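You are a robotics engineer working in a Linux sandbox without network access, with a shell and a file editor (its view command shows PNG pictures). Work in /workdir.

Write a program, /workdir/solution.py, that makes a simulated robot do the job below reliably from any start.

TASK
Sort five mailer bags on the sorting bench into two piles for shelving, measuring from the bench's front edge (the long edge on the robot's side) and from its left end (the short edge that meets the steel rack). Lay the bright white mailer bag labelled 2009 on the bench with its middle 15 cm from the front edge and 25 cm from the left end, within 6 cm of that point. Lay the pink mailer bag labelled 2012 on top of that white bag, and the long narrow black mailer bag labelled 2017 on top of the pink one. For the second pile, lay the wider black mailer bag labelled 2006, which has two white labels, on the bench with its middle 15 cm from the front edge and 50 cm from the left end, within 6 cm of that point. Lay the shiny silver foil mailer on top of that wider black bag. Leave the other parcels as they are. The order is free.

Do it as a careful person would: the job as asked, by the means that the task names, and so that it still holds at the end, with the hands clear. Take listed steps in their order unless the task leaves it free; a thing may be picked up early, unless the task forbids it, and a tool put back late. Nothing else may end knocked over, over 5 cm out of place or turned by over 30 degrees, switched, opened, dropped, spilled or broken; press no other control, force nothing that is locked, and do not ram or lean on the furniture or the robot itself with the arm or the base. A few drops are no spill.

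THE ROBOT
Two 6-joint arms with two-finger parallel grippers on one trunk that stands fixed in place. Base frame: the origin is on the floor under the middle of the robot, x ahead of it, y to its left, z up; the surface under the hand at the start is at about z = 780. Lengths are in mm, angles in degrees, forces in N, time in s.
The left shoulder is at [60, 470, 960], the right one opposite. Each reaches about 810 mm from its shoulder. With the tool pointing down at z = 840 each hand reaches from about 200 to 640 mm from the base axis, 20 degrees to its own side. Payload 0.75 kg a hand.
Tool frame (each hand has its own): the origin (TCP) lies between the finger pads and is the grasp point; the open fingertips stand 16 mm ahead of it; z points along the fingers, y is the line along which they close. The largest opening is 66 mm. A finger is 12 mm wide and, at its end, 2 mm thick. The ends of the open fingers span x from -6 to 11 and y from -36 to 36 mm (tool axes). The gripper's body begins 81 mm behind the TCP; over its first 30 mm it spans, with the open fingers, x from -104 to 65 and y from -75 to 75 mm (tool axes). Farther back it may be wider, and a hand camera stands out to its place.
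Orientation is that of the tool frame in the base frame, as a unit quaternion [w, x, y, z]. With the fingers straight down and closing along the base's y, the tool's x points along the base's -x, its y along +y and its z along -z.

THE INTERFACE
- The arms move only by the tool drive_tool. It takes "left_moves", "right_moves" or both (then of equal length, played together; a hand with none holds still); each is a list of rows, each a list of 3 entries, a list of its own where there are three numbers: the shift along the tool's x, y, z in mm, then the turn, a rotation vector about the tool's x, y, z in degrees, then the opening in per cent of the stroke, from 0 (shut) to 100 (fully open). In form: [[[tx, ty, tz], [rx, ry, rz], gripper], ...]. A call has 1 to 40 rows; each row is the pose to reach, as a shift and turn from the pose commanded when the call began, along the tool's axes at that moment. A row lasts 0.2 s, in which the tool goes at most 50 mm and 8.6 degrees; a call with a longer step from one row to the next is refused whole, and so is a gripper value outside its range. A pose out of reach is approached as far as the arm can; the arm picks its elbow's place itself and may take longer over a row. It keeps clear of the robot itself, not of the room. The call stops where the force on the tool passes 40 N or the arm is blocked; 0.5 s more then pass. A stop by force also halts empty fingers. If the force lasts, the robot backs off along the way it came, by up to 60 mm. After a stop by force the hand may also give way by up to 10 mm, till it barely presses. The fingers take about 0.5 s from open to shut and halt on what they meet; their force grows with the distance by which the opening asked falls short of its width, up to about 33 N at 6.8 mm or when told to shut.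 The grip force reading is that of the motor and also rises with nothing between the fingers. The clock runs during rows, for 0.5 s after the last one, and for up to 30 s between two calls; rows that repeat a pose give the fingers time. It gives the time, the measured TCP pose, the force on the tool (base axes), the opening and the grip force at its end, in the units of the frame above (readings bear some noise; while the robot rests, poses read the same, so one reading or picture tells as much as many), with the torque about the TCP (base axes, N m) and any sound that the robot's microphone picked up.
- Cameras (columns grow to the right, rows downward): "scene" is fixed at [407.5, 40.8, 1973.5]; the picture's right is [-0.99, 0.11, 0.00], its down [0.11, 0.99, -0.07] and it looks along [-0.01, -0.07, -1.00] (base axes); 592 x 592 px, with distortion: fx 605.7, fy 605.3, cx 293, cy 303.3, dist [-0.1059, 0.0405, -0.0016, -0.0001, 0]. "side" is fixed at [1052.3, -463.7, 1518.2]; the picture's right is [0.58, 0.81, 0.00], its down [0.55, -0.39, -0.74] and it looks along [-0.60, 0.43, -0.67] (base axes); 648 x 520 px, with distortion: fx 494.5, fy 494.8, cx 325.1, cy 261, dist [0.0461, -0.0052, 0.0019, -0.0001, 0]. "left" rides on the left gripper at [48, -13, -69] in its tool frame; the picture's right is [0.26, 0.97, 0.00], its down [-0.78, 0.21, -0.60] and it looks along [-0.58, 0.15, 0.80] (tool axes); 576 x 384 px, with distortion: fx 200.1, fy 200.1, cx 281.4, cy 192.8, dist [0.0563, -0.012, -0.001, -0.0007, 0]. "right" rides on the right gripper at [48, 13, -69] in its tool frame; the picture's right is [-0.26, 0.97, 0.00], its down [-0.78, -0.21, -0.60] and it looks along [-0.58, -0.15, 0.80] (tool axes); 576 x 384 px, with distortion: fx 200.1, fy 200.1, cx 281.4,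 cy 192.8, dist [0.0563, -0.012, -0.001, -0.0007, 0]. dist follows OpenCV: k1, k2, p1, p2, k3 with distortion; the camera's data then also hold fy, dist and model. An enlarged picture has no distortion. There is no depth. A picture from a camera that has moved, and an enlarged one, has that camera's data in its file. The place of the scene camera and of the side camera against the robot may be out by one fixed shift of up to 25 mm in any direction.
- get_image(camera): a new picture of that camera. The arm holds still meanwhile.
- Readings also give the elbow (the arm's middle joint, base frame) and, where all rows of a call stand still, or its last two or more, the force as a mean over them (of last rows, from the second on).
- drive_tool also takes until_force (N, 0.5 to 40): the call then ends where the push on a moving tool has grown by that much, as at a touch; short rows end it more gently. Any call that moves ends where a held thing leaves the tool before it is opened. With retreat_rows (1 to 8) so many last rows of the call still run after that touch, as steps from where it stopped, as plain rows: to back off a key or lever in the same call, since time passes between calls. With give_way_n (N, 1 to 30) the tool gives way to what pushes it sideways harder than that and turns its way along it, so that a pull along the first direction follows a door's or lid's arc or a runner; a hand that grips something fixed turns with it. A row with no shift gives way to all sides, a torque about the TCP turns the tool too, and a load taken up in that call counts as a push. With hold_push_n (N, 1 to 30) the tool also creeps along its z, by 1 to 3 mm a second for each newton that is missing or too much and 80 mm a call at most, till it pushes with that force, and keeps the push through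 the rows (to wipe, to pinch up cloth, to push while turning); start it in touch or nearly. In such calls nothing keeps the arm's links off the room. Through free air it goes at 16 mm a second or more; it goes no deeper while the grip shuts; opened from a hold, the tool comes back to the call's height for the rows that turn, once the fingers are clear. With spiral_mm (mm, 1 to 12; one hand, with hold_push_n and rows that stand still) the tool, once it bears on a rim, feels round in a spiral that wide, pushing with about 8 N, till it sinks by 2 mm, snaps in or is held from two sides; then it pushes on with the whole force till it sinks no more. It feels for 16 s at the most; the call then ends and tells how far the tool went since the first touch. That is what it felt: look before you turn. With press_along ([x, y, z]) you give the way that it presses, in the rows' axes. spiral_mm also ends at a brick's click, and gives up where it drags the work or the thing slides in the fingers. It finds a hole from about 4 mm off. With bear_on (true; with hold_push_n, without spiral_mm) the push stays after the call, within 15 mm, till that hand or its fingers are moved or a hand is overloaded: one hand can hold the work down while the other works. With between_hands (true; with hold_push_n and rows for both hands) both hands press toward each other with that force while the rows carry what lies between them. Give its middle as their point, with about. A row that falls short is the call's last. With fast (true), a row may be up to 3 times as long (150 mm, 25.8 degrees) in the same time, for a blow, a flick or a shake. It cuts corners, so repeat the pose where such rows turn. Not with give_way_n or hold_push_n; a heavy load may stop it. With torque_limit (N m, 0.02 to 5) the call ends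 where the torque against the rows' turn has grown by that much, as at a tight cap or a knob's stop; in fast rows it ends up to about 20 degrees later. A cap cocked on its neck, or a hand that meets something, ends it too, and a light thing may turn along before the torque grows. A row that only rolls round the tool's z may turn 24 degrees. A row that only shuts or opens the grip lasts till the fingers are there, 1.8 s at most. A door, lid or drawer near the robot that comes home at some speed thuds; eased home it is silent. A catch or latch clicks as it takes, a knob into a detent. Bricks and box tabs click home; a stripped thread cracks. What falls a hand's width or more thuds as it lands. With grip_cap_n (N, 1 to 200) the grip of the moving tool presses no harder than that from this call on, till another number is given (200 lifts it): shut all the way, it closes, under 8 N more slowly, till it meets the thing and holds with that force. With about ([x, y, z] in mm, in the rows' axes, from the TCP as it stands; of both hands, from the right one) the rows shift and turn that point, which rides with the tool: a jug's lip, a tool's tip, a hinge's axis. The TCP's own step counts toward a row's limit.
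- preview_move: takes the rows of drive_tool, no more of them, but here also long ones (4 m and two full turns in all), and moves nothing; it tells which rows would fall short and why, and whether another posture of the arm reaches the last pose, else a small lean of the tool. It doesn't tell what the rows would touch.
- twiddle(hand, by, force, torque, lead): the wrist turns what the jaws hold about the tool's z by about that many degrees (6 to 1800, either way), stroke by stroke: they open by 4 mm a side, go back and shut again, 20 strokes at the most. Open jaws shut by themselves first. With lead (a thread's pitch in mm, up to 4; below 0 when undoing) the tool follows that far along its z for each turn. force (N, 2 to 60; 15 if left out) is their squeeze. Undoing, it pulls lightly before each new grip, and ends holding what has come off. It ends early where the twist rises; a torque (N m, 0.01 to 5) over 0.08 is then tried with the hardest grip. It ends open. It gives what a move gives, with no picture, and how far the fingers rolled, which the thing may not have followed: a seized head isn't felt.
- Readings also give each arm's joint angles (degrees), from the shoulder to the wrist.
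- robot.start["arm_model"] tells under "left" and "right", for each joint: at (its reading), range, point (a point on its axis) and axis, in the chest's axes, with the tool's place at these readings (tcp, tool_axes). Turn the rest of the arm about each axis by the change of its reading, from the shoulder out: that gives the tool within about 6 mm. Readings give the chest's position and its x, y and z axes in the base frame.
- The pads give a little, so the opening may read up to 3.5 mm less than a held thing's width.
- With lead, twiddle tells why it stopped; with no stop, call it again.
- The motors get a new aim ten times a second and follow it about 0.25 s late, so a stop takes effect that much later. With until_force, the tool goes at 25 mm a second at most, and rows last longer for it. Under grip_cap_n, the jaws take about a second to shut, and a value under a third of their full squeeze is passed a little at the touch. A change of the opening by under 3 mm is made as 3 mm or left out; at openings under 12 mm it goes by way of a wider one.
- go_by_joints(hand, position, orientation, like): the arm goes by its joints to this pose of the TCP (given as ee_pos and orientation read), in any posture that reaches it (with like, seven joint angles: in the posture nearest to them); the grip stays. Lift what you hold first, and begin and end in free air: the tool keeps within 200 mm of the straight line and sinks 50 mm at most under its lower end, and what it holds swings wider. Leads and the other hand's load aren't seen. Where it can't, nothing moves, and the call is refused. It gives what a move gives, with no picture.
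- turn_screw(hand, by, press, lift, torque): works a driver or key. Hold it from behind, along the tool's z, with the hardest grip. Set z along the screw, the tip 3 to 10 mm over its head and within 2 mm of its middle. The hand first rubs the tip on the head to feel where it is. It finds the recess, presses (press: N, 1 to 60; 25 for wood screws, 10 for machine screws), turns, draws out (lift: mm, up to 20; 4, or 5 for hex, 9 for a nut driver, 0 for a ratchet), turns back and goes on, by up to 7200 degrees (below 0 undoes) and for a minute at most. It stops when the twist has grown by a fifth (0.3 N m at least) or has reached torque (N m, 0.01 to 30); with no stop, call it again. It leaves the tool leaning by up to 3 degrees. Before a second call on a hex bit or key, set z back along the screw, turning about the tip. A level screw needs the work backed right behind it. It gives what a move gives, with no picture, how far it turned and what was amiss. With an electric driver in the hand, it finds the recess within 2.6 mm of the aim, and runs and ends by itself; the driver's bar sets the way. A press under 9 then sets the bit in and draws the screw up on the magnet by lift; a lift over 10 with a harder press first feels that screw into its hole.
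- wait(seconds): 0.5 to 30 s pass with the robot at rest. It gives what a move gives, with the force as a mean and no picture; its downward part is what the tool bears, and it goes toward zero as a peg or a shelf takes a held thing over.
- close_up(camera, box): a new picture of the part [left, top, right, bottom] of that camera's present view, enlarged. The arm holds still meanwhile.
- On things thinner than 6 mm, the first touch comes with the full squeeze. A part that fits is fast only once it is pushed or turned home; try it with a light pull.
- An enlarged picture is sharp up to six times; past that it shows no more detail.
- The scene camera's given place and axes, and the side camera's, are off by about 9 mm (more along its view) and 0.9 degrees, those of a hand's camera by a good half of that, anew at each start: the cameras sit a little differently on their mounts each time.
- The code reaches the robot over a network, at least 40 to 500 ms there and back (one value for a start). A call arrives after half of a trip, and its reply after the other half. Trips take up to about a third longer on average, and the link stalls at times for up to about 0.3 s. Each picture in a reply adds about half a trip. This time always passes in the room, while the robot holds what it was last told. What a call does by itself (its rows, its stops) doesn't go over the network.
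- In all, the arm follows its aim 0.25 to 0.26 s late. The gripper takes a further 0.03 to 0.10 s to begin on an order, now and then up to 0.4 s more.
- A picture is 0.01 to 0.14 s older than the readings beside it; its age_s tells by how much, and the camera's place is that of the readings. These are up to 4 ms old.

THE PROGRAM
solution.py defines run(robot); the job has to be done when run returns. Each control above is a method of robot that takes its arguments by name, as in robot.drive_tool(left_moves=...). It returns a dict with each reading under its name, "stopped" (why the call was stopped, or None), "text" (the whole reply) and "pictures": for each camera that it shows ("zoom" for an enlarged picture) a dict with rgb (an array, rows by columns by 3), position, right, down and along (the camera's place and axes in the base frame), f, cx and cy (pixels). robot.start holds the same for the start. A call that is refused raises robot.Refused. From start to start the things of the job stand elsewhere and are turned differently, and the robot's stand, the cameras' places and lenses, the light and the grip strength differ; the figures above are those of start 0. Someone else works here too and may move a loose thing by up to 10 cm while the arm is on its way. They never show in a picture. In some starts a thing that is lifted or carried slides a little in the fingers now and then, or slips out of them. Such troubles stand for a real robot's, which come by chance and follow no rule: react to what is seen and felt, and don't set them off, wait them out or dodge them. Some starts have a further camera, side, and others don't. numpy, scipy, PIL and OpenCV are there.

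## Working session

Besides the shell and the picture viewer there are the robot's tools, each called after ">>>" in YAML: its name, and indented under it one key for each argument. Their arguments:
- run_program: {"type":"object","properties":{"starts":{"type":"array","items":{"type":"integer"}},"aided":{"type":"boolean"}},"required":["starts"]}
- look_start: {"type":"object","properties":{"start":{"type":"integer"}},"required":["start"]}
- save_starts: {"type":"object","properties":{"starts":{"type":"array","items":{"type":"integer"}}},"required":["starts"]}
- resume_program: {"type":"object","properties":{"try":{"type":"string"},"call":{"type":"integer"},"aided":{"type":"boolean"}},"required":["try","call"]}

Start 0 reads:
time: 0.0
left_ee_pos: [342.6, 701.4, 1077.1]
left_orientation: [-0.015, 0.0, 1.0, -0.012]
left_contact_force: [0.3, -0.1, -0.4]
left_torque: [0.02, -0.06, -0.02]
left_opening: 65.9
left_grip_force: 0.0
left_joint angles: [-39.3, 2.7, 0.0, 83.5, 0.0, 96.0, -39.3]
left_elbow: [116.9, 517.0, 1256.9]
right_ee_pos: [322.7, -146.0, 1033.9]
right_orientation: [-0.004, -0.001, 1.0, -0.003]
right_contact_force: [-0.2, -0.4, -0.8]
right_torque: [0.05, -0.04, -0.01]
right_opening: 65.9
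right_grip_force: 0.1
right_joint angles: [50.9, 11.7, 0.0, 79.8, 0.1, 89.1, 50.8]
right_elbow: [134.9, -376.9, 1242.0]
chest position: [0.1, -0.0, 960.0]
chest axes: [[1.0, 0.0, 0.0], [0.0, 1.0, 0.0], [0.0, 0.0, 1.0]]
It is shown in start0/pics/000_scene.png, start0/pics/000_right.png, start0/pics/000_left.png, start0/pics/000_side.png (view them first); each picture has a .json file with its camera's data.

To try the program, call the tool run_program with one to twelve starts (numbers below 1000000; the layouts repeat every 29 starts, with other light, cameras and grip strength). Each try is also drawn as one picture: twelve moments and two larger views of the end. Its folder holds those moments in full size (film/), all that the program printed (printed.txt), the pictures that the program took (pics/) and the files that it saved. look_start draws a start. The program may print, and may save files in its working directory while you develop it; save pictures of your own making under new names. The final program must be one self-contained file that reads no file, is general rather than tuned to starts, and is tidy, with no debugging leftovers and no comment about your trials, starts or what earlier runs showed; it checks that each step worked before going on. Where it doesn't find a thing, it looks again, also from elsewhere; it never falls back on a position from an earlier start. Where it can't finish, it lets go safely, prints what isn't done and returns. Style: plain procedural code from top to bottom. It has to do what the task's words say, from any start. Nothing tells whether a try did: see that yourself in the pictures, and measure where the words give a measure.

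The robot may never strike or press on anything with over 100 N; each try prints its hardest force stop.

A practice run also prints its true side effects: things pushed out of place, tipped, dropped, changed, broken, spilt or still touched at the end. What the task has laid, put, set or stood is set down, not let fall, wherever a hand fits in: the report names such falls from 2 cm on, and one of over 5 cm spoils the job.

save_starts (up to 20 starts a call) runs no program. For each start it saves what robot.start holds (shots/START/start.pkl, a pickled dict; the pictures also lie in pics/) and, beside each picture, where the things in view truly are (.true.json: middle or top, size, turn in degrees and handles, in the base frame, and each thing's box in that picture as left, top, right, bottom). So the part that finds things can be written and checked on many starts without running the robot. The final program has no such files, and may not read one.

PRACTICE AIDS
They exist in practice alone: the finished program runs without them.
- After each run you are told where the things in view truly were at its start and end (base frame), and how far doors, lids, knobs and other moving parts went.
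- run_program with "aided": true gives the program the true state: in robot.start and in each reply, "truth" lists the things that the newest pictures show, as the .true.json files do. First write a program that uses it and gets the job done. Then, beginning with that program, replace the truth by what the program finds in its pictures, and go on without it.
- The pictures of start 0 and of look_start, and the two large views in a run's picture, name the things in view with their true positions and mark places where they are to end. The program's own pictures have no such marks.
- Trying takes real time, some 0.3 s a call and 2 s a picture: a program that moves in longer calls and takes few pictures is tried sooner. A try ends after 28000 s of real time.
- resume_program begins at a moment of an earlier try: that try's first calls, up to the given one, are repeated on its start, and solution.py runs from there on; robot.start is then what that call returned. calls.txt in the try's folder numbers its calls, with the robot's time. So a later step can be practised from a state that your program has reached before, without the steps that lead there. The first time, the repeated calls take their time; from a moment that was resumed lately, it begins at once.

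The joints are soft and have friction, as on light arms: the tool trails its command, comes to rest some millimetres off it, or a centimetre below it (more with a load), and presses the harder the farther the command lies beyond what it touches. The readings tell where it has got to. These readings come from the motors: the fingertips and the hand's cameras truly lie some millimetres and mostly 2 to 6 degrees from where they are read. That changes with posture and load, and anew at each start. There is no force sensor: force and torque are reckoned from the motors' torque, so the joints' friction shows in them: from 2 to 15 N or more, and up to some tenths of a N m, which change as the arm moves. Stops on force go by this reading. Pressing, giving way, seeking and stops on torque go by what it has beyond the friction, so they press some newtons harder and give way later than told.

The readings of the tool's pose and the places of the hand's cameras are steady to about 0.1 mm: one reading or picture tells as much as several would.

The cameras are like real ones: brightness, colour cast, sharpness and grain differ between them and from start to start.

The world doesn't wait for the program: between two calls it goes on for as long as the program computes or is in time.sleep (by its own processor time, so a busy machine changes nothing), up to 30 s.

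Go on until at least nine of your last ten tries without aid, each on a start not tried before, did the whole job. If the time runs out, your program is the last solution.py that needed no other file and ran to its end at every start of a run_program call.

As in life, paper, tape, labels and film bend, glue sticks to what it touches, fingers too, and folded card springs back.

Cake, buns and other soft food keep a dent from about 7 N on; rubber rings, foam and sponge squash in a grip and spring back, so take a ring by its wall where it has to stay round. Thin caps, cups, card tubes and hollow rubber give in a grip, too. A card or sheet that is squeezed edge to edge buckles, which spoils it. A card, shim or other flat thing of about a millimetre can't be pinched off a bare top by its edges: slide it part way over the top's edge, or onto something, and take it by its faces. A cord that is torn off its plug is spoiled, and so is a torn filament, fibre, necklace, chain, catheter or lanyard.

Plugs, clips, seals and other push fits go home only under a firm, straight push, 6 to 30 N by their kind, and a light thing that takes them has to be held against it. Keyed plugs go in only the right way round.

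```bash
cd /workdir; ls -laR . | head -50; cat start0/pics/*.json; nproc; free -g; python3 -c "import numpy, scipy, cv2, PIL; print(numpy.__version__, scipy.__version__, cv2.__version__, PIL.__version__)"; pip list 2>/dev/null
```

```text
.:
total 16
drwxr-xr-x  4 agent agent 4096 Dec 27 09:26 .
drwxr-xr-x 22 root  root  4096 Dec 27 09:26 ..
drwxr-xr-x  2 agent agent 4096 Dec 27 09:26 pics
drwxr-xr-x  3 agent agent 4096 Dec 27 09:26 start0

./pics:
total 8
drwxr-xr-x 2 agent agent 4096 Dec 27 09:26 .
drwxr-xr-x 4 agent agent 4096 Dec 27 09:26 ..

./start0:
total 12
drwxr-xr-x 3 agent agent 4096 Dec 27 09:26 .
drwxr-xr-x 4 agent agent 4096 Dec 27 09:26 ..
drwxr-xr-x 2 agent agent 4096 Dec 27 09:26 pics

./start0/pics:
total 1408
drwxr-xr-x 2 agent agent   4096 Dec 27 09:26 .
drwxr-xr-x 3 agent agent   4096 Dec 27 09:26 ..
-rw-r--r-- 1 agent agent    275 Jan  1  1970 000_left.json
-rw-r--r-- 1 agent agent 288824 Jan  1  1970 000_left.png
-rw-r--r-- 1 agent agent    277 Jan  1  1970 000_right.json
-rw-r--r-- 1 agent agent 254249 Jan  1  1970 000_right.png
-rw-r--r-- 1 agent agent    275 Jan  1  1970 000_scene.json
-rw-r--r-- 1 agent agent 403173 Jan  1  1970 000_scene.png
-rw-r--r-- 1 agent agent    276 Jan  1  1970 000_side.json
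-rw-r--r-- 1 agent agent 460082 Jan  1  1970 000_side.png
{"position": [298.0, 690.5, 1149.1], "right": [-0.2553, 0.9667, -0.0139], "down": [0.7941, 0.2179, 0.5674], "along": [0.5517, 0.1338, -0.8233], "f": 200.1, "cx": 281.4, "cy": 192.8, "fy": 200.1, "dist": [0.0563, -0.012, -0.001, -0.0007, 0], "model": "radial", "age_s": 0.045}{"position": [275.3, -133.8, 1104.4], "right": [0.2555, 0.9668, -0.0078], "down": [0.7806, -0.2015, 0.5916], "along": [0.5704, -0.1572, -0.8062], "f": 200.1, "cx": 281.4, "cy": 192.8, "fy": 200.1, "dist": [0.0563, -0.012, -0.001, -0.0007, 0], "model": "radial", "age_s": 0.042}{"position": [407.5, 40.8, 1973.5], "right": [-0.9934, 0.1147, 0.0], "down": [0.1144, 0.9912, -0.0673], "along": [-0.0077, -0.0668, -0.9977], "f": 605.7, "cx": 293.0, "cy": 303.3, "fy": 605.3, "dist": [-0.1059, 0.0405, -0.0016, -0.0001, 0], "model": "radial", "age_s": 0.019}{"position": [1052.3, -463.7, 1518.2], "right": [0.5801, 0.8146, 0.0], "down": [0.5456, -0.3886, -0.7425], "along": [-0.6048, 0.4307, -0.6699], "f": 494.5, "cx": 325.1, "cy": 261.0, "fy": 494.8, "dist": [0.0461, -0.0052, 0.0019, -0.0001, 0], "model": "radial", "age_s": 0.027}2
               total        used        free      shared  buff/cache   available
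Mem:               3           0           3           0           0           3
Swap:              0           0           0
2.3.5 1.16.1 4.12.0 12.3.0
```

View /workdir/start0/pics/000_scene.png

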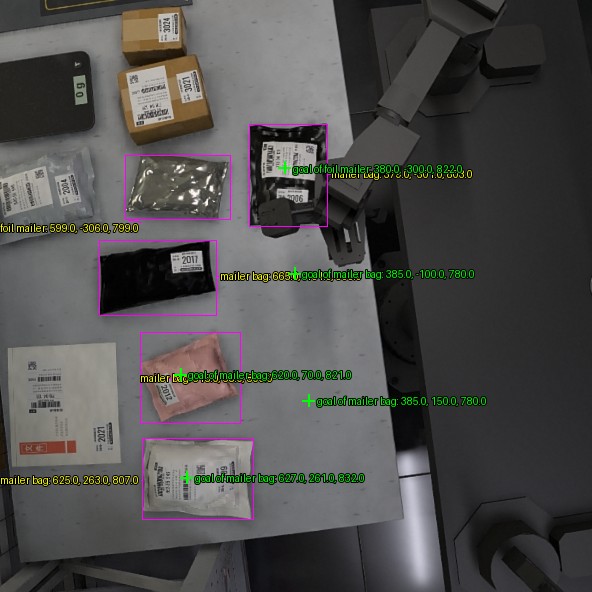

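View /workdir/start0/pics/000_side.png

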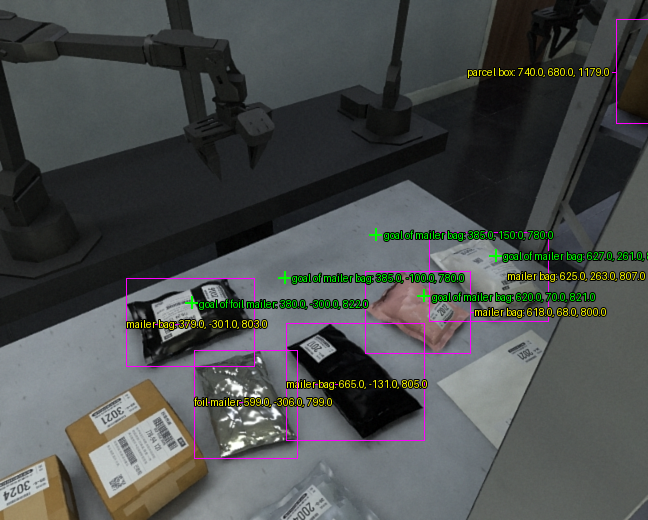

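View /workdir/start0/pics/000_left.png

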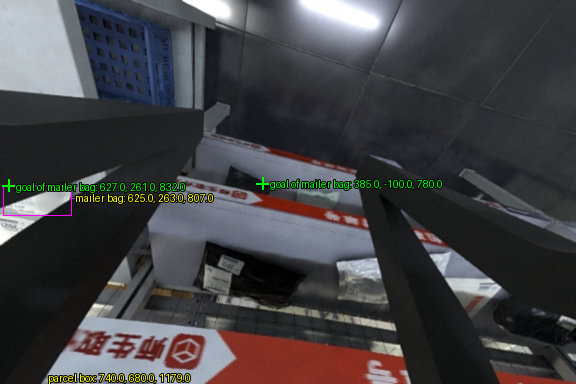

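View /workdir/start0/pics/000_right.png

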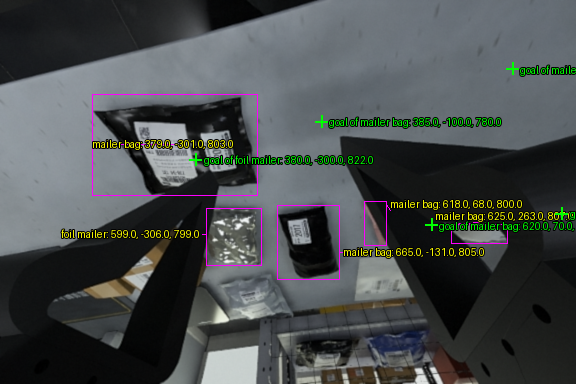

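>>> save_starts:
  starts: [0,1,2,3,4,5,6,7,8,9,10,11,12,13,14,15,16,17,18,19]

```text
shots/0: start.pkl, pics/000_scene.true.json, pics/000_right.true.json, pics/000_left.true.json, pics/000_side.true.json
shots/1: start.pkl, pics/000_scene.true.json, pics/000_right.true.json, pics/000_left.true.json, pics/000_side.true.json
shots/2: start.pkl, pics/000_scene.true.json, pics/000_right.true.json, pics/000_left.true.json, pics/000_side.true.json
shots/3: start.pkl, pics/000_scene.true.json, pics/000_right.true.json, pics/000_left.true.json, pics/000_side.true.json
shots/4: start.pkl, pics/000_scene.true.json, pics/000_right.true.json, pics/000_left.true.json, pics/000_side.true.json
shots/5: start.pkl, pics/000_scene.true.json, pics/000_right.true.json, pics/000_left.true.json, pics/000_side.true.json
shots/6: start.pkl, pics/000_scene.true.json, pics/000_right.true.json, pics/000_left.true.json, pics/000_side.true.json
shots/7: start.pkl, pics/000_scene.true.json, pics/000_right.true.json, pics/000_left.true.json, pics/000_side.true.json
shots/8: start.pkl, pics/000_scene.true.json, pics/000_right.true.json, pics/000_left.true.json, pics/000_side.true.json
shots/9: start.pkl, pics/000_scene.true.json, pics/000_right.true.json, pics/000_left.true.json, pics/000_side.true.json
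shots/10: start.pkl, pics/000_scene.true.json, pics/000_right.true.json, pics/000_left.true.json, pics/000_side.true.json
shots/11: start.pkl, pics/000_scene.true.json, pics/000_right.true.json, pics/000_left.true.json, pics/000_side.true.json
shots/12: start.pkl, pics/000_scene.true.json, pics/000_right.true.json, pics/000_left.true.json, pics/000_side.true.json
shots/13: start.pkl, pics/000_scene.true.json, pics/000_right.true.json, pics/000_left.true.json, pics/000_side.true.json
shots/14: start.pkl, pics/000_scene.true.json, pics/000_right.true.json, pics/000_left.true.json, pics/000_side.true.json
shots/15: start.pkl, pics/000_scene.true.json, pics/000_right.true.json, pics/000_left.true.json, pics/000_side.true.json
shots/16: start.pkl, pics/000_scene.true.json, pics/000_right.true.json, pics/000_left.true.json, pics/000_side.true.json
shots/17: start.pkl, pics/000_scene.true.json, pics/000_right.true.json, pics/000_left.true.json, pics/000_side.true.json
shots/18: start.pkl, pics/000_scene.true.json, pics/000_right.true.json, pics/000_left.true.json, pics/000_side.true.json
shots/19: start.pkl, pics/000_scene.true.json, pics/000_right.true.json, pics/000_left.true.json, pics/000_side.true.json
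```

```bash
cd /workdir; ls shots/0 shots/0/pics; cat shots/0/pics/000_scene.true.json; echo; cat shots/0/pics/000_side.true.json; echo; python3 -c "
import pickle
s=pickle.load(open('shots/0/start.pkl','rb'))
for k,v in s.items():
    if k=='pictures':
        for c,p in v.items(): print(c,{a:(b if a!='rgb' else b.shape) for a,b in p.items()})
    else: print(k,':',v)
"
```

```text
shots/0:
pics
start.pkl

shots/0/pics:
000_left.json
000_left.png
000_left.true.json
000_right.json
000_right.png
000_right.true.json
000_scene.json
000_scene.png
000_scene.true.json
000_side.json
000_side.png
000_side.true.json
{"time_s": 0.0, "things": [{"name": "mailer bag", "centre": [625.0, 263.0, 807.0], "size": [174.0, 230.0, 53.0], "yaw": 90.0, "tilt": 0, "foot_top_z": [780.0, 834.0], "box": [142, 438, 253, 519]}, {"name": "sorting bench front", "top": [365.0, -450.0, 780.0], "size": [1640.0, 230.0], "yaw": -90.0}, {"name": "mailer bag", "centre": [618.0, 68.0, 800.0], "size": [160.0, 187.0, 40.0], "yaw": -90.0, "tilt": 0, "foot_top_z": [780.0, 820.0], "box": [140, 332, 240, 423]}, {"name": "mailer bag", "centre": [665.0, -131.0, 805.0], "size": [235.0, 117.0, 50.0], "yaw": -179.0, "tilt": 0, "foot_top_z": [780.0, 830.0], "box": [99, 240, 216, 315]}, {"name": "mailer bag", "centre": [379.0, -301.0, 803.0], "size": [176.0, 217.0, 46.0], "yaw": 0.0, "tilt": 0, "foot_top_z": [780.0, 826.0], "box": [249, 124, 327, 226]}, {"name": "foil mailer", "centre": [599.0, -306.0, 799.0], "size": [200.0, 120.0, 37.0], "yaw": -10.0, "tilt": 0, "foot_top_z": [780.0, 817.0], "box": [125, 155, 230, 219]}, {"name": "parcel box", "centre": [740.0, 680.0, 1179.0], "size": [270.0, 240.0, 200.0], "yaw": -92.0, "tilt": 0, "foot_top_z": [1079.0, 1279.0]}]}
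{"time_s": 0.0, "things": [{"name": "mailer bag", "centre": [625.0, 263.0, 807.0], "size": [174.0, 230.0, 53.0], "yaw": 90.0, "tilt": 0, "foot_top_z": [780.0, 834.0], "box": [429, 232, 548, 321]}, {"name": "sorting bench front", "top": [365.0, -450.0, 780.0], "size": [1640.0, 230.0], "yaw": -90.0}, {"name": "mailer bag", "centre": [618.0, 68.0, 800.0], "size": [160.0, 187.0, 40.0], "yaw": -90.0, "tilt": 0, "foot_top_z": [780.0, 820.0], "box": [365, 271, 470, 353]}, {"name": "mailer bag", "centre": [665.0, -131.0, 805.0], "size": [235.0, 117.0, 50.0], "yaw": -179.0, "tilt": 0, "foot_top_z": [780.0, 830.0], "box": [286, 323, 424, 440]}, {"name": "mailer bag", "centre": [379.0, -301.0, 803.0], "size": [176.0, 217.0, 46.0], "yaw": 0.0, "tilt": 0, "foot_top_z": [780.0, 826.0], "box": [126, 278, 254, 366]}, {"name": "foil mailer", "centre": [599.0, -306.0, 799.0], "size": [200.0, 120.0, 37.0], "yaw": -10.0, "tilt": 0, "foot_top_z": [780.0, 817.0], "box": [194, 350, 297, 458]}, {"name": "parcel box", "centre": [740.0, 680.0, 1179.0], "size": [270.0, 240.0, 200.0], "yaw": -92.0, "tilt": 0, "foot_top_z": [1079.0, 1279.0], "box": [616, 19, 658, 123]}]}
stopped : None
text : time: 0.0
left_ee_pos: [342.6, 701.4, 1077.1]
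left_orientation: [-0.015, 0.0, 1.0, -0.012]
left_contact_force: [0.3, -0.1, -0.4]
left_torque: [0.02, -0.06, -0.02]
left_opening: 65.9
left_grip_force: 0.0
left_joint angles: [-39.3, 2.7, 0.0, 83.5, 0.0, 96.0, -39.3]
left_elbow: [116.9, 517.0, 1256.9]
right_ee_pos: [322.7, -146.0, 1033.9]
right_orientation: [-0.004, -0.001, 1.0, -0.003]
right_contact_force: [-0.2, -0.4, -0.8]
right_torque: [0.05, -0.04, -0.01]
right_opening: 65.9
right_grip_force: 0.1
right_joint angles: [50.9, 11.7, 0.0, 79.8, 0.1, 89.1, 50.8]
right_elbow: [134.9, -376.9, 1242.0]
chest position: [0.1, -0.0, 960.0]
chest axes: [[1.0, 0.0, 0.0], [0.0, 1.0, 0.0], [0.0, 0.0, 1.0]]
time : 0.0
left_ee_pos : [342.6, 701.4, 1077.1]
left_orientation : [-0.015, 0.0, 1.0, -0.012]
left_contact_force : [0.3, -0.1, -0.4]
left_torque : [0.02, -0.06, -0.02]
left_opening : 65.9
left_grip_force : 0.0
left_joint angles : [-39.3, 2.7, 0.0, 83.5, 0.0, 96.0, -39.3]
left_elbow : [116.9, 517.0, 1256.9]
right_ee_pos : [322.7, -146.0, 1033.9]
right_orientation : [-0.004, -0.001, 1.0, -0.003]
right_contact_force : [-0.2, -0.4, -0.8]
right_torque : [0.05, -0.04, -0.01]
right_opening : 65.9
right_grip_force : 0.1
right_joint angles : [50.9, 11.7, 0.0, 79.8, 0.1, 89.1, 50.8]
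right_elbow : [134.9, -376.9, 1242.0]
chest position : [0.1, -0.0, 960.0]
chest axes : [[1.0, 0.0, 0.0], [0.0, 1.0, 0.0], [0.0, 0.0, 1.0]]
scene {'position': array([ 407.5,   40.8, 1973.5]), 'right': array([-0.9934,  0.1147,  0.    ]), 'down': array([ 0.1144,  0.9912, -0.0673]), 'along': array([-0.0077, -0.0668, -0.9977]), 'f': 605.7, 'cx': 293.0, 'cy': 303.3, 'fy': 605.3, 'dist': array([-1.059e-01,  4.050e-02, -1.600e-03, -1.000e-04,  0.000e+00]), 'model': 'radial', 'age_s': 0.019, 'rgb': (592, 592, 3)}
right {'position': array([ 275.3, -133.8, 1104.4]), 'right': array([ 0.2555,  0.9668, -0.0078]), 'down': array([ 0.7806, -0.2015,  0.5916]), 'along': array([ 0.5704, -0.1572, -0.8062]), 'f': 200.1, 'cx': 281.4, 'cy': 192.8, 'fy': 200.1, 'dist': array([ 0.0563, -0.012 , -0.001 , -0.0007,  0.    ]), 'model': 'radial', 'age_s': 0.042, 'rgb': (384, 576, 3)}
left {'position': array([ 298. ,  690.5, 1149.1]), 'right': array([-0.2553,  0.9667, -0.0139]), 'down': array([0.7941, 0.2179, 0.5674]), 'along': array([ 0.5517,  0.1338, -0.8233]), 'f': 200.1, 'cx': 281.4, 'cy': 192.8, 'fy': 200.1, 'dist': array([ 0.0563, -0.012 , -0.001 , -0.0007,  0.    ]), 'model': 'radial', 'age_s': 0.045, 'rgb': (384, 576, 3)}
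side {'position': array([1052.3, -463.7, 1518.2]), 'right': array([0.5801, 0.8146, 0.    ]), 'down': array([ 0.5456, -0.3886, -0.7425]), 'along': array([-0.6048,  0.4307, -0.6699]), 'f': 494.5, 'cx': 325.1, 'cy': 261.0, 'fy': 494.8, 'dist': array([ 0.0461, -0.0052,  0.0019, -0.0001,  0.    ]), 'model': 'radial', 'age_s': 0.027, 'rgb': (520, 648, 3)}
arm_model : {'left': {'at': [-39.3, 2.69, 0.0, 83.52, -0.05, 96.02, -39.33], 'range': [[-175.0, 175.0], [-104.0, 70.0], [0.0, 0.0], [2.0, 178.0], [-175.0, 175.0], [-105.0, 126.0], [-175.0, 175.0]], 'point': [[60.0, 470.0, -48.0], [60.0, 470.0, 0.0], [60.0, 470.0, 0.0], [116.9, 516.6, 296.9], [271.4, 643.0, 310.1], [348.6, 706.2, 316.7], [345.4, 703.7, 212.0]], 'axis': [[0.0, 0.0, -1.0], [-0.6333, 0.7739, 0.0], [0.0, 0.0, 0.0], [-0.6333, 0.7739, 0.0], [-0.7722, -0.632, -0.066], [-0.6334, 0.7738, 0.0009], [0.0307, 0.024, 0.9992]], 'slides': [False, False, False, False, False, False, False], 'tcp': [342.5, 701.4, 117.1], 'tool_axes': [[-0.9996, 0.0001, 0.0299], [-0.0006, 0.9997, -0.024], [-0.0299, -0.024, -0.9993]]}, 'right': {'at': [50.94, 11.73, 0.0, 79.79, 0.08, 89.1, 50.78], 'range': [[-175.0, 175.0], [-104.0, 70.0], [0.0, 0.0], [2.0, 178.0], [-175.0, 175.0], [-105.0, 126.0], [-175.0, 175.0]], 'point': [[60.0, -470.0, -48.1], [60.0, -470.0, 0.0], [60.0, -470.0, 0.0], [135.2, -377.4, 281.6], [261.2, -222.1, 276.3], [324.2, -144.5, 273.7], [323.3, -145.3, 169.0]], 'axis': [[0.0, 0.0, 1.0], [-0.7765, 0.6302, 0.0], [0.0, 0.0, 0.0], [-0.7765, 0.6302, 0.0], [0.6299, 0.7762, -0.0265], [-0.7764, 0.6302, 0.0014], [-0.0078, -0.0074, -0.9999]], 'slides': [False, False, False, False, False, False, False], 'tcp': [322.7, -146.0, 74.0], 'tool_axes': [[-1.0, -0.0018, 0.0071], [-0.0019, 1.0, -0.0074], [-0.007, -0.0074, -0.9999]]}}
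```

```bash
cd /workdir; mkdir -p dev; python3 -c "
import pickle, numpy as np, cv2, json
ims=[]
for i in range(20):
    s=pickle.load(open(f'shots/{i}/start.pkl','rb'))
    p=s['pictures']
    print(i,list(p.keys()),p['scene']['rgb'].shape,p['scene']['position'],round(p['scene']['f']),p['scene']['right'],p['scene']['along'],s['left_ee_pos'],s['right_ee_pos'])
    im=cv2.resize(p['scene']['rgb'],(592,592))[:,:,::-1].copy()
    cv2.putText(im,str(i),(500,40),0,1.2,(0,255,255),2)
    ims.append(im)
for k in range(0,20,6):
    g=ims[k:k+6]
    while len(g)<6: g.append(np.zeros_like(ims[0]))
    cv2.imwrite(f'dev/m{k//6}.png',np.vstack([np.hstack(g[:3]),np.hstack(g[3:])]))
for i in range(20):
    t=json.load(open(f'shots/{i}/pics/000_scene.true.json'))
    print(i)
    for th in t['things']: print('   ',th['name'],th.get('centre',th.get('top')),th['size'],th['yaw'],th.get('tilt'))
"
```

```text
0 ['scene', 'right', 'left', 'side'] (592, 592, 3) [ 407.5   40.8 1973.5] 606 [-0.9934  0.1147  0.    ] [-0.0077 -0.0668 -0.9977] [342.6, 701.4, 1077.1] [322.7, -146.0, 1033.9]
1 ['scene', 'right', 'left', 'side'] (592, 592, 3) [ 383.9   44.1 1963. ] 583 [-0.9971 -0.0758  0.    ] [ 0.0101 -0.1324 -0.9911] [377.8, 642.8, 970.8] [396.9, -341.3, 1006.7]
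2 ['scene', 'right', 'left', 'side'] (592, 592, 3) [ 528.6   82.8 1958.8] 506 [-0.6266  0.7793  0.    ] [-0.1192 -0.0959 -0.9882] [311.3, 733.9, 1068.0] [276.4, -87.1, 1053.9]
3 ['scene', 'right', 'left', 'side'] (592, 592, 3) [ 874.4  422.9 2227.1] 715 [-0.7572  0.6532  0.    ] [-0.2874 -0.3331 -0.898 ] [338.0, 705.0, 1045.6] [362.8, -208.2, 1039.7]
4 ['scene', 'right', 'left', 'side'] (592, 592, 3) [ 631.8 -219.2 2249.9] 650 [0.6073 0.7944 0.    ] [-0.1399  0.1069 -0.9844] [338.4, 704.6, 1042.4] [414.0, -232.4, 1012.9]
5 ['scene', 'right', 'left', 'side'] (592, 592, 3) [ 659.3  156.8 1937.7] 397 [0.0692 0.9976 0.    ] [-0.2409  0.0167 -0.9704] [343.4, 697.6, 1036.8] [328.2, -133.3, 1044.1]
6 ['scene', 'right', 'left', 'side'] (592, 592, 3) [ 388.7  -16.3 1956.8] 535 [ 0.1273 -0.9919  0.    ] [ 0.0765  0.0098 -0.997 ] [340.7, 701.2, 1044.6] [318.0, -155.9, 1035.2]
7 ['scene', 'right', 'left', 'side'] (592, 592, 3) [ 519.2   88.9 1947. ] 526 [-0.5839  0.8118  0.    ] [-0.1371 -0.0986 -0.9856] [312.7, 733.3, 1073.8] [337.2, -107.8, 1019.5]
8 ['scene', 'right', 'left', 'side'] (592, 592, 3) [ 579.6 -117.5 1912.9] 432 [0.2971 0.9548 0.    ] [-0.1836  0.0571 -0.9813] [338.0, 705.7, 1050.7] [381.3, -171.0, 984.0]
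9 ['scene', 'right', 'left', 'side'] (592, 592, 3) [ 359.4  161.  1996.9] 660 [-0.9753 -0.2208  0.    ] [ 0.0367 -0.1622 -0.9861] [341.5, 699.8, 1031.3] [412.3, -250.0, 1031.8]
10 ['scene', 'right', 'left', 'side'] (592, 592, 3) [ 631.3  370.5 2292.6] 715 [-0.9417  0.3365  0.    ] [-0.0963 -0.2696 -0.9582] [334.3, 707.9, 1018.9] [376.2, -181.7, 1007.1]
11 ['scene', 'right', 'left', 'side'] (592, 592, 3) [ 577.8  240.4 1952.2] 581 [-0.9663  0.2575  0.    ] [-0.0641 -0.2404 -0.9685] [338.5, 706.4, 1077.2] [309.1, -173.2, 1067.0]
12 ['scene', 'right', 'left', 'side'] (592, 592, 3) [ 676.5  385.5 1937.9] 594 [-0.8959  0.4443  0.    ] [-0.1814 -0.3656 -0.9129] [413.6, 771.7, 979.1] [330.9, -126.0, 1052.8]
13 ['scene', 'right', 'left', 'side'] (592, 592, 3) [ 694.4  231.8 1953.3] 589 [-0.7394  0.6733  0.    ] [-0.2345 -0.2575 -0.9374] [418.0, 767.9, 981.2] [330.7, -125.6, 984.1]
14 ['scene', 'right', 'left', 'side'] (592, 592, 3) [ 631.8   84.5 1794.3] 540 [-0.2     0.9798  0.    ] [-0.2994 -0.0611 -0.9522] [366.6, 202.2, 1009.6] [341.7, -92.5, 1024.9]
15 ['scene', 'right', 'left', 'side'] (592, 592, 3) [ 531.4  162.7 1947.5] 566 [-0.9863  0.1652  0.    ] [-0.0323 -0.1928 -0.9807] [338.6, 702.2, 1001.9] [308.8, -174.0, 1089.0]
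16 ['scene', 'right', 'left', 'side'] (592, 592, 3) [ 688.1  288.6 1898.6] 582 [-0.7492  0.6623  0.    ] [-0.2749 -0.311  -0.9098] [338.9, 701.3, 1006.7] [310.5, -170.1, 1079.7]
17 ['scene', 'right', 'left', 'side'] (592, 592, 3) [ 759.    15.9 1895.8] 400 [0.2626 0.9649 0.    ] [-0.2744  0.0747 -0.9587] [335.7, 706.5, 1029.4] [313.4, -165.4, 1058.3]
18 ['scene', 'right', 'left', 'side'] (592, 592, 3) [ 568.4  -91.1 1800.4] 424 [0.4206 0.9072 0.    ] [-0.1605  0.0744 -0.9842] [314.7, 162.9, 1081.9] [338.3, -104.7, 1036.2]
19 ['scene', 'right', 'left', 'side'] (592, 592, 3) [ 748.    64.5 1907.7] 574 [-0.1784  0.984   0.    ] [-0.2295 -0.0416 -0.9724] [329.8, 712.7, 1029.9] [325.6, -139.0, 1037.5]
0
    mailer bag [625.0, 263.0, 807.0] [174.0, 230.0, 53.0] 90.0 0
    sorting bench front [365.0, -450.0, 780.0] [1640.0, 230.0] -90.0 None
    mailer bag [618.0, 68.0, 800.0] [160.0, 187.0, 40.0] -90.0 0
    mailer bag [665.0, -131.0, 805.0] [235.0, 117.0, 50.0] -179.0 0
    mailer bag [379.0, -301.0, 803.0] [176.0, 217.0, 46.0] 0.0 0
    foil mailer [599.0, -306.0, 799.0] [200.0, 120.0, 37.0] -10.0 0
    parcel box [740.0, 680.0, 1179.0] [270.0, 240.0, 200.0] -92.0 0
1
    mailer bag [622.0, 178.0, 807.0] [174.0, 230.0, 53.0] -90.0 0
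    sorting bench front [365.0, -550.0, 780.0] [1640.0, 230.0] -90.0 None
    mailer bag [635.0, -69.0, 800.0] [160.0, 187.0, 40.0] -98.0 0
    mailer bag [683.0, -242.0, 805.0] [235.0, 117.0, 50.0] 1.0 0
    mailer bag [379.0, -401.0, 803.0] [176.0, 217.0, 46.0] 0.0 0
    foil mailer [601.0, -390.0, 799.0] [200.0, 120.0, 37.0] 0.0 0
    parcel box [600.0, -575.0, 815.0] [130.0, 160.0, 70.0] -84.0 0
    parcel box [740.0, 580.0, 1179.0] [270.0, 240.0, 200.0] -92.0 0
2
    mailer bag [580.0, 355.0, 807.0] [174.0, 230.0, 53.0] 93.0 0
    sorting bench front [315.0, -400.0, 780.0] [1640.0, 230.0] -90.0 None
    mailer bag [568.0, 118.0, 800.0] [160.0, 187.0, 40.0] -90.0 0
    mailer bag [553.0, -57.0, 805.0] [235.0, 117.0, 50.0] -175.0 0
    mailer bag [329.0, -251.0, 803.0] [176.0, 217.0, 46.0] 0.0 0
    foil mailer [585.0, -238.0, 799.0] [200.0, 120.0, 37.0] -174.0 0
    parcel box [690.0, 730.0, 1179.0] [270.0, 240.0, 200.0] -92.0 0
3
    mailer bag [622.0, 278.0, 807.0] [174.0, 230.0, 53.0] -90.0 0
    sorting bench front [365.0, -450.0, 780.0] [1640.0, 230.0] -90.0 None
    mailer bag [633.0, 82.0, 800.0] [160.0, 187.0, 40.0] 99.0 0
    mailer bag [616.0, -124.0, 805.0] [235.0, 117.0, 50.0] 0.0 0
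    mailer bag [379.0, -301.0, 803.0] [176.0, 217.0, 46.0] 0.0 0
    foil mailer [602.0, -302.0, 799.0] [200.0, 120.0, 37.0] 174.0 0
    parcel box [600.0, -475.0, 815.0] [130.0, 160.0, 70.0] -84.0 0
    parcel box [740.0, 680.0, 1179.0] [270.0, 240.0, 200.0] -92.0 0
4
    mailer bag [622.0, 278.0, 807.0] [174.0, 230.0, 53.0] -90.0 0
    sorting bench front [365.0, -450.0, 780.0] [1640.0, 230.0] -90.0 None
    mailer bag [610.0, 75.0, 800.0] [160.0, 187.0, 40.0] -90.0 0
    mailer bag [616.0, -124.0, 805.0] [235.0, 117.0, 50.0] 0.0 0
    mailer bag [411.0, -315.0, 803.0] [176.0, 217.0, 46.0] 180.0 0
    foil mailer [629.0, -270.0, 799.0] [200.0, 120.0, 37.0] 177.0 0
    parcel box [600.0, -475.0, 815.0] [130.0, 160.0, 70.0] -84.0 0
    parcel box [740.0, 680.0, 1179.0] [270.0, 240.0, 200.0] -92.0 0
5
    mailer bag [620.0, 258.0, 807.0] [174.0, 230.0, 53.0] -85.0 0
    sorting bench front [365.0, -450.0, 780.0] [1640.0, 230.0] -90.0 None
    mailer bag [613.0, 42.0, 800.0] [160.0, 187.0, 40.0] 0.0 0
    mailer bag [616.0, -124.0, 805.0] [235.0, 117.0, 50.0] 0.0 0
    mailer bag [370.0, -307.0, 803.0] [176.0, 217.0, 46.0] 89.0 0
    foil mailer [601.0, -290.0, 799.0] [200.0, 120.0, 37.0] 0.0 0
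    parcel box [740.0, 680.0, 1179.0] [270.0, 240.0, 200.0] -92.0 0
6
    mailer bag [598.0, 289.0, 807.0] [174.0, 230.0, 53.0] 103.0 0
    sorting bench front [365.0, -450.0, 780.0] [1640.0, 230.0] -90.0 None
    mailer bag [631.0, 55.0, 800.0] [160.0, 187.0, 40.0] 1.0 0
    mailer bag [677.0, -136.0, 805.0] [235.0, 117.0, 50.0] -180.0 0
    mailer bag [379.0, -301.0, 803.0] [176.0, 217.0, 46.0] 0.0 0
    foil mailer [623.0, -304.0, 799.0] [200.0, 120.0, 37.0] 178.0 0
    parcel box [740.0, 680.0, 1179.0] [270.0, 240.0, 200.0] -92.0 0
7
    mailer bag [562.0, 342.0, 807.0] [174.0, 230.0, 53.0] 97.0 0
    sorting bench front [315.0, -400.0, 780.0] [1640.0, 230.0] -90.0 None
    mailer bag [580.0, 125.0, 800.0] [160.0, 187.0, 40.0] 5.0 0
    mailer bag [566.0, -74.0, 805.0] [235.0, 117.0, 50.0] 0.0 0
    mailer bag [329.0, -251.0, 803.0] [176.0, 217.0, 46.0] 0.0 0
    foil mailer [542.0, -243.0, 799.0] [200.0, 120.0, 37.0] -5.0 0
    parcel box [690.0, 730.0, 1179.0] [270.0, 240.0, 200.0] -92.0 0
    parcel box [550.0, -425.0, 815.0] [130.0, 160.0, 70.0] -84.0 0
8
    mailer bag [592.0, 309.0, 807.0] [174.0, 230.0, 53.0] 99.0 0
    sorting bench front [365.0, -450.0, 780.0] [1640.0, 230.0] -90.0 None
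    mailer bag [631.0, 58.0, 800.0] [160.0, 187.0, 40.0] -87.0 0
    mailer bag [643.0, -129.0, 805.0] [235.0, 117.0, 50.0] -164.0 0
    mailer bag [391.0, -300.0, 803.0] [176.0, 217.0, 46.0] -178.0 0
    foil mailer [601.0, -290.0, 799.0] [200.0, 120.0, 37.0] 0.0 0
    parcel box [600.0, -475.0, 815.0] [130.0, 160.0, 70.0] -84.0 0
    parcel box [740.0, 680.0, 1179.0] [270.0, 240.0, 200.0] -92.0 0
9
    mailer bag [621.0, 269.0, 807.0] [174.0, 230.0, 53.0] -87.0 0
    sorting bench front [365.0, -450.0, 780.0] [1640.0, 230.0] -90.0 None
    mailer bag [620.0, 44.0, 800.0] [160.0, 187.0, 40.0] 90.0 0
    mailer bag [616.0, -124.0, 805.0] [235.0, 117.0, 50.0] 0.0 0
    mailer bag [379.0, -301.0, 803.0] [176.0, 217.0, 46.0] 0.0 0
    foil mailer [620.0, -288.0, 799.0] [200.0, 120.0, 37.0] 159.0 0
    parcel box [600.0, -475.0, 815.0] [130.0, 160.0, 70.0] -84.0 0
    parcel box [740.0, 680.0, 1179.0] [270.0, 240.0, 200.0] -92.0 0
10
    mailer bag [622.0, 278.0, 807.0] [174.0, 230.0, 53.0] -90.0 0
    sorting bench front [365.0, -450.0, 780.0] [1640.0, 230.0] -90.0 None
    mailer bag [618.0, 68.0, 800.0] [160.0, 187.0, 40.0] -90.0 0
    mailer bag [616.0, -124.0, 805.0] [235.0, 117.0, 50.0] 0.0 0
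    mailer bag [379.0, -265.0, 803.0] [176.0, 217.0, 46.0] 4.0 0
    foil mailer [601.0, -290.0, 799.0] [200.0, 120.0, 37.0] 0.0 0
    parcel box [600.0, -475.0, 815.0] [130.0, 160.0, 70.0] -84.0 0
    parcel box [740.0, 680.0, 1179.0] [270.0, 240.0, 200.0] -92.0 0
11
    mailer bag [622.0, 285.0, 807.0] [174.0, 230.0, 53.0] 91.0 0
    sorting bench front [365.0, -450.0, 780.0] [1640.0, 230.0] -90.0 None
    mailer bag [633.0, 75.0, 800.0] [160.0, 187.0, 40.0] -88.0 0
    mailer bag [680.0, -124.0, 805.0] [235.0, 117.0, 50.0] -169.0 0
    mailer bag [393.0, -296.0, 803.0] [176.0, 217.0, 46.0] 176.0 0
    foil mailer [601.0, -290.0, 799.0] [200.0, 120.0, 37.0] 0.0 0
    parcel box [740.0, 680.0, 1179.0] [270.0, 240.0, 200.0] -92.0 0
12
    mailer bag [616.0, 297.0, 807.0] [174.0, 230.0, 53.0] 87.0 0
    sorting bench front [365.0, -450.0, 780.0] [1640.0, 230.0] -90.0 None
    mailer bag [618.0, 68.0, 800.0] [160.0, 187.0, 40.0] -90.0 0
    mailer bag [561.0, -108.0, 805.0] [235.0, 117.0, 50.0] -176.0 0
    mailer bag [379.0, -301.0, 803.0] [176.0, 217.0, 46.0] 0.0 0
    foil mailer [601.0, -290.0, 799.0] [200.0, 120.0, 37.0] 0.0 0
    parcel box [740.0, 680.0, 1179.0] [270.0, 240.0, 200.0] -92.0 0
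13
    mailer bag [622.0, 278.0, 807.0] [174.0, 230.0, 53.0] -90.0 0
    sorting bench front [365.0, -450.0, 780.0] [1640.0, 230.0] -90.0 None
    mailer bag [608.0, 76.0, 800.0] [160.0, 187.0, 40.0] 87.0 0
    mailer bag [613.0, -140.0, 805.0] [235.0, 117.0, 50.0] 175.0 0
    mailer bag [379.0, -301.0, 803.0] [176.0, 217.0, 46.0] 0.0 0
    foil mailer [601.0, -290.0, 799.0] [200.0, 120.0, 37.0] 0.0 0
    parcel box [740.0, 680.0, 1179.0] [270.0, 240.0, 200.0] -92.0 0
14
    mailer bag [553.0, 329.0, 807.0] [174.0, 230.0, 53.0] -81.0 0
    sorting bench front [315.0, -400.0, 780.0] [1640.0, 230.0] -90.0 None
    mailer bag [577.0, 117.0, 800.0] [160.0, 187.0, 40.0] 83.0 0
    mailer bag [552.0, -59.0, 805.0] [235.0, 117.0, 50.0] 6.0 0
    mailer bag [329.0, -251.0, 803.0] [176.0, 217.0, 46.0] 0.0 0
    foil mailer [551.0, -240.0, 799.0] [200.0, 120.0, 37.0] 0.0 0
    parcel box [550.0, -425.0, 815.0] [130.0, 160.0, 70.0] -84.0 0
15
    mailer bag [622.0, 278.0, 807.0] [174.0, 230.0, 53.0] -90.0 0
    sorting bench front [365.0, -450.0, 780.0] [1640.0, 230.0] -90.0 None
    mailer bag [618.0, 68.0, 800.0] [160.0, 187.0, 40.0] -90.0 0
    mailer bag [651.0, -137.0, 805.0] [235.0, 117.0, 50.0] -174.0 0
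    mailer bag [379.0, -301.0, 803.0] [176.0, 217.0, 46.0] 0.0 0
    foil mailer [601.0, -290.0, 799.0] [200.0, 120.0, 37.0] 0.0 0
16
    mailer bag [572.0, 278.0, 807.0] [174.0, 230.0, 53.0] -90.0 0
    sorting bench front [315.0, -450.0, 780.0] [1640.0, 230.0] -90.0 None
    mailer bag [568.0, 68.0, 800.0] [160.0, 187.0, 40.0] -90.0 0
    mailer bag [583.0, -126.0, 805.0] [235.0, 117.0, 50.0] -172.0 0
    mailer bag [329.0, -301.0, 803.0] [176.0, 217.0, 46.0] 0.0 0
    foil mailer [562.0, -282.0, 799.0] [200.0, 120.0, 37.0] 1.0 0
    parcel box [690.0, 680.0, 1179.0] [270.0, 240.0, 200.0] -92.0 0
17
    mailer bag [622.0, 301.0, 807.0] [174.0, 230.0, 53.0] -91.0 0
    sorting bench front [365.0, -450.0, 780.0] [1640.0, 230.0] -90.0 None
    mailer bag [618.0, 68.0, 800.0] [160.0, 187.0, 40.0] -90.0 0
    mailer bag [640.0, -113.0, 805.0] [235.0, 117.0, 50.0] -177.0 0
    mailer bag [379.0, -301.0, 803.0] [176.0, 217.0, 46.0] 0.0 0
    foil mailer [601.0, -290.0, 799.0] [200.0, 120.0, 37.0] 0.0 0
    parcel box [740.0, 680.0, 1179.0] [270.0, 240.0, 200.0] -92.0 0
18
    mailer bag [563.0, 319.0, 807.0] [174.0, 230.0, 53.0] -94.0 0
    sorting bench front [315.0, -400.0, 780.0] [1640.0, 230.0] -90.0 None
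    mailer bag [568.0, 118.0, 800.0] [160.0, 187.0, 40.0] -90.0 0
    mailer bag [566.0, -74.0, 805.0] [235.0, 117.0, 50.0] 0.0 0
    mailer bag [329.0, -251.0, 803.0] [176.0, 217.0, 46.0] 0.0 0
    foil mailer [588.0, -208.0, 799.0] [200.0, 120.0, 37.0] -2.0 0
    parcel box [550.0, -425.0, 815.0] [130.0, 160.0, 70.0] -84.0 0
19
    mailer bag [618.0, 323.0, 807.0] [174.0, 230.0, 53.0] -86.0 0
    sorting bench front [365.0, -450.0, 780.0] [1640.0, 230.0] -90.0 None
    mailer bag [630.0, 105.0, 800.0] [160.0, 187.0, 40.0] -13.0 0
    mailer bag [650.0, -108.0, 805.0] [235.0, 117.0, 50.0] 176.0 0
    mailer bag [379.0, -301.0, 803.0] [176.0, 217.0, 46.0] 0.0 0
    foil mailer [601.0, -290.0, 799.0] [200.0, 120.0, 37.0] 0.0 0
    parcel box [740.0, 680.0, 1179.0] [270.0, 240.0, 200.0] -92.0 0
```

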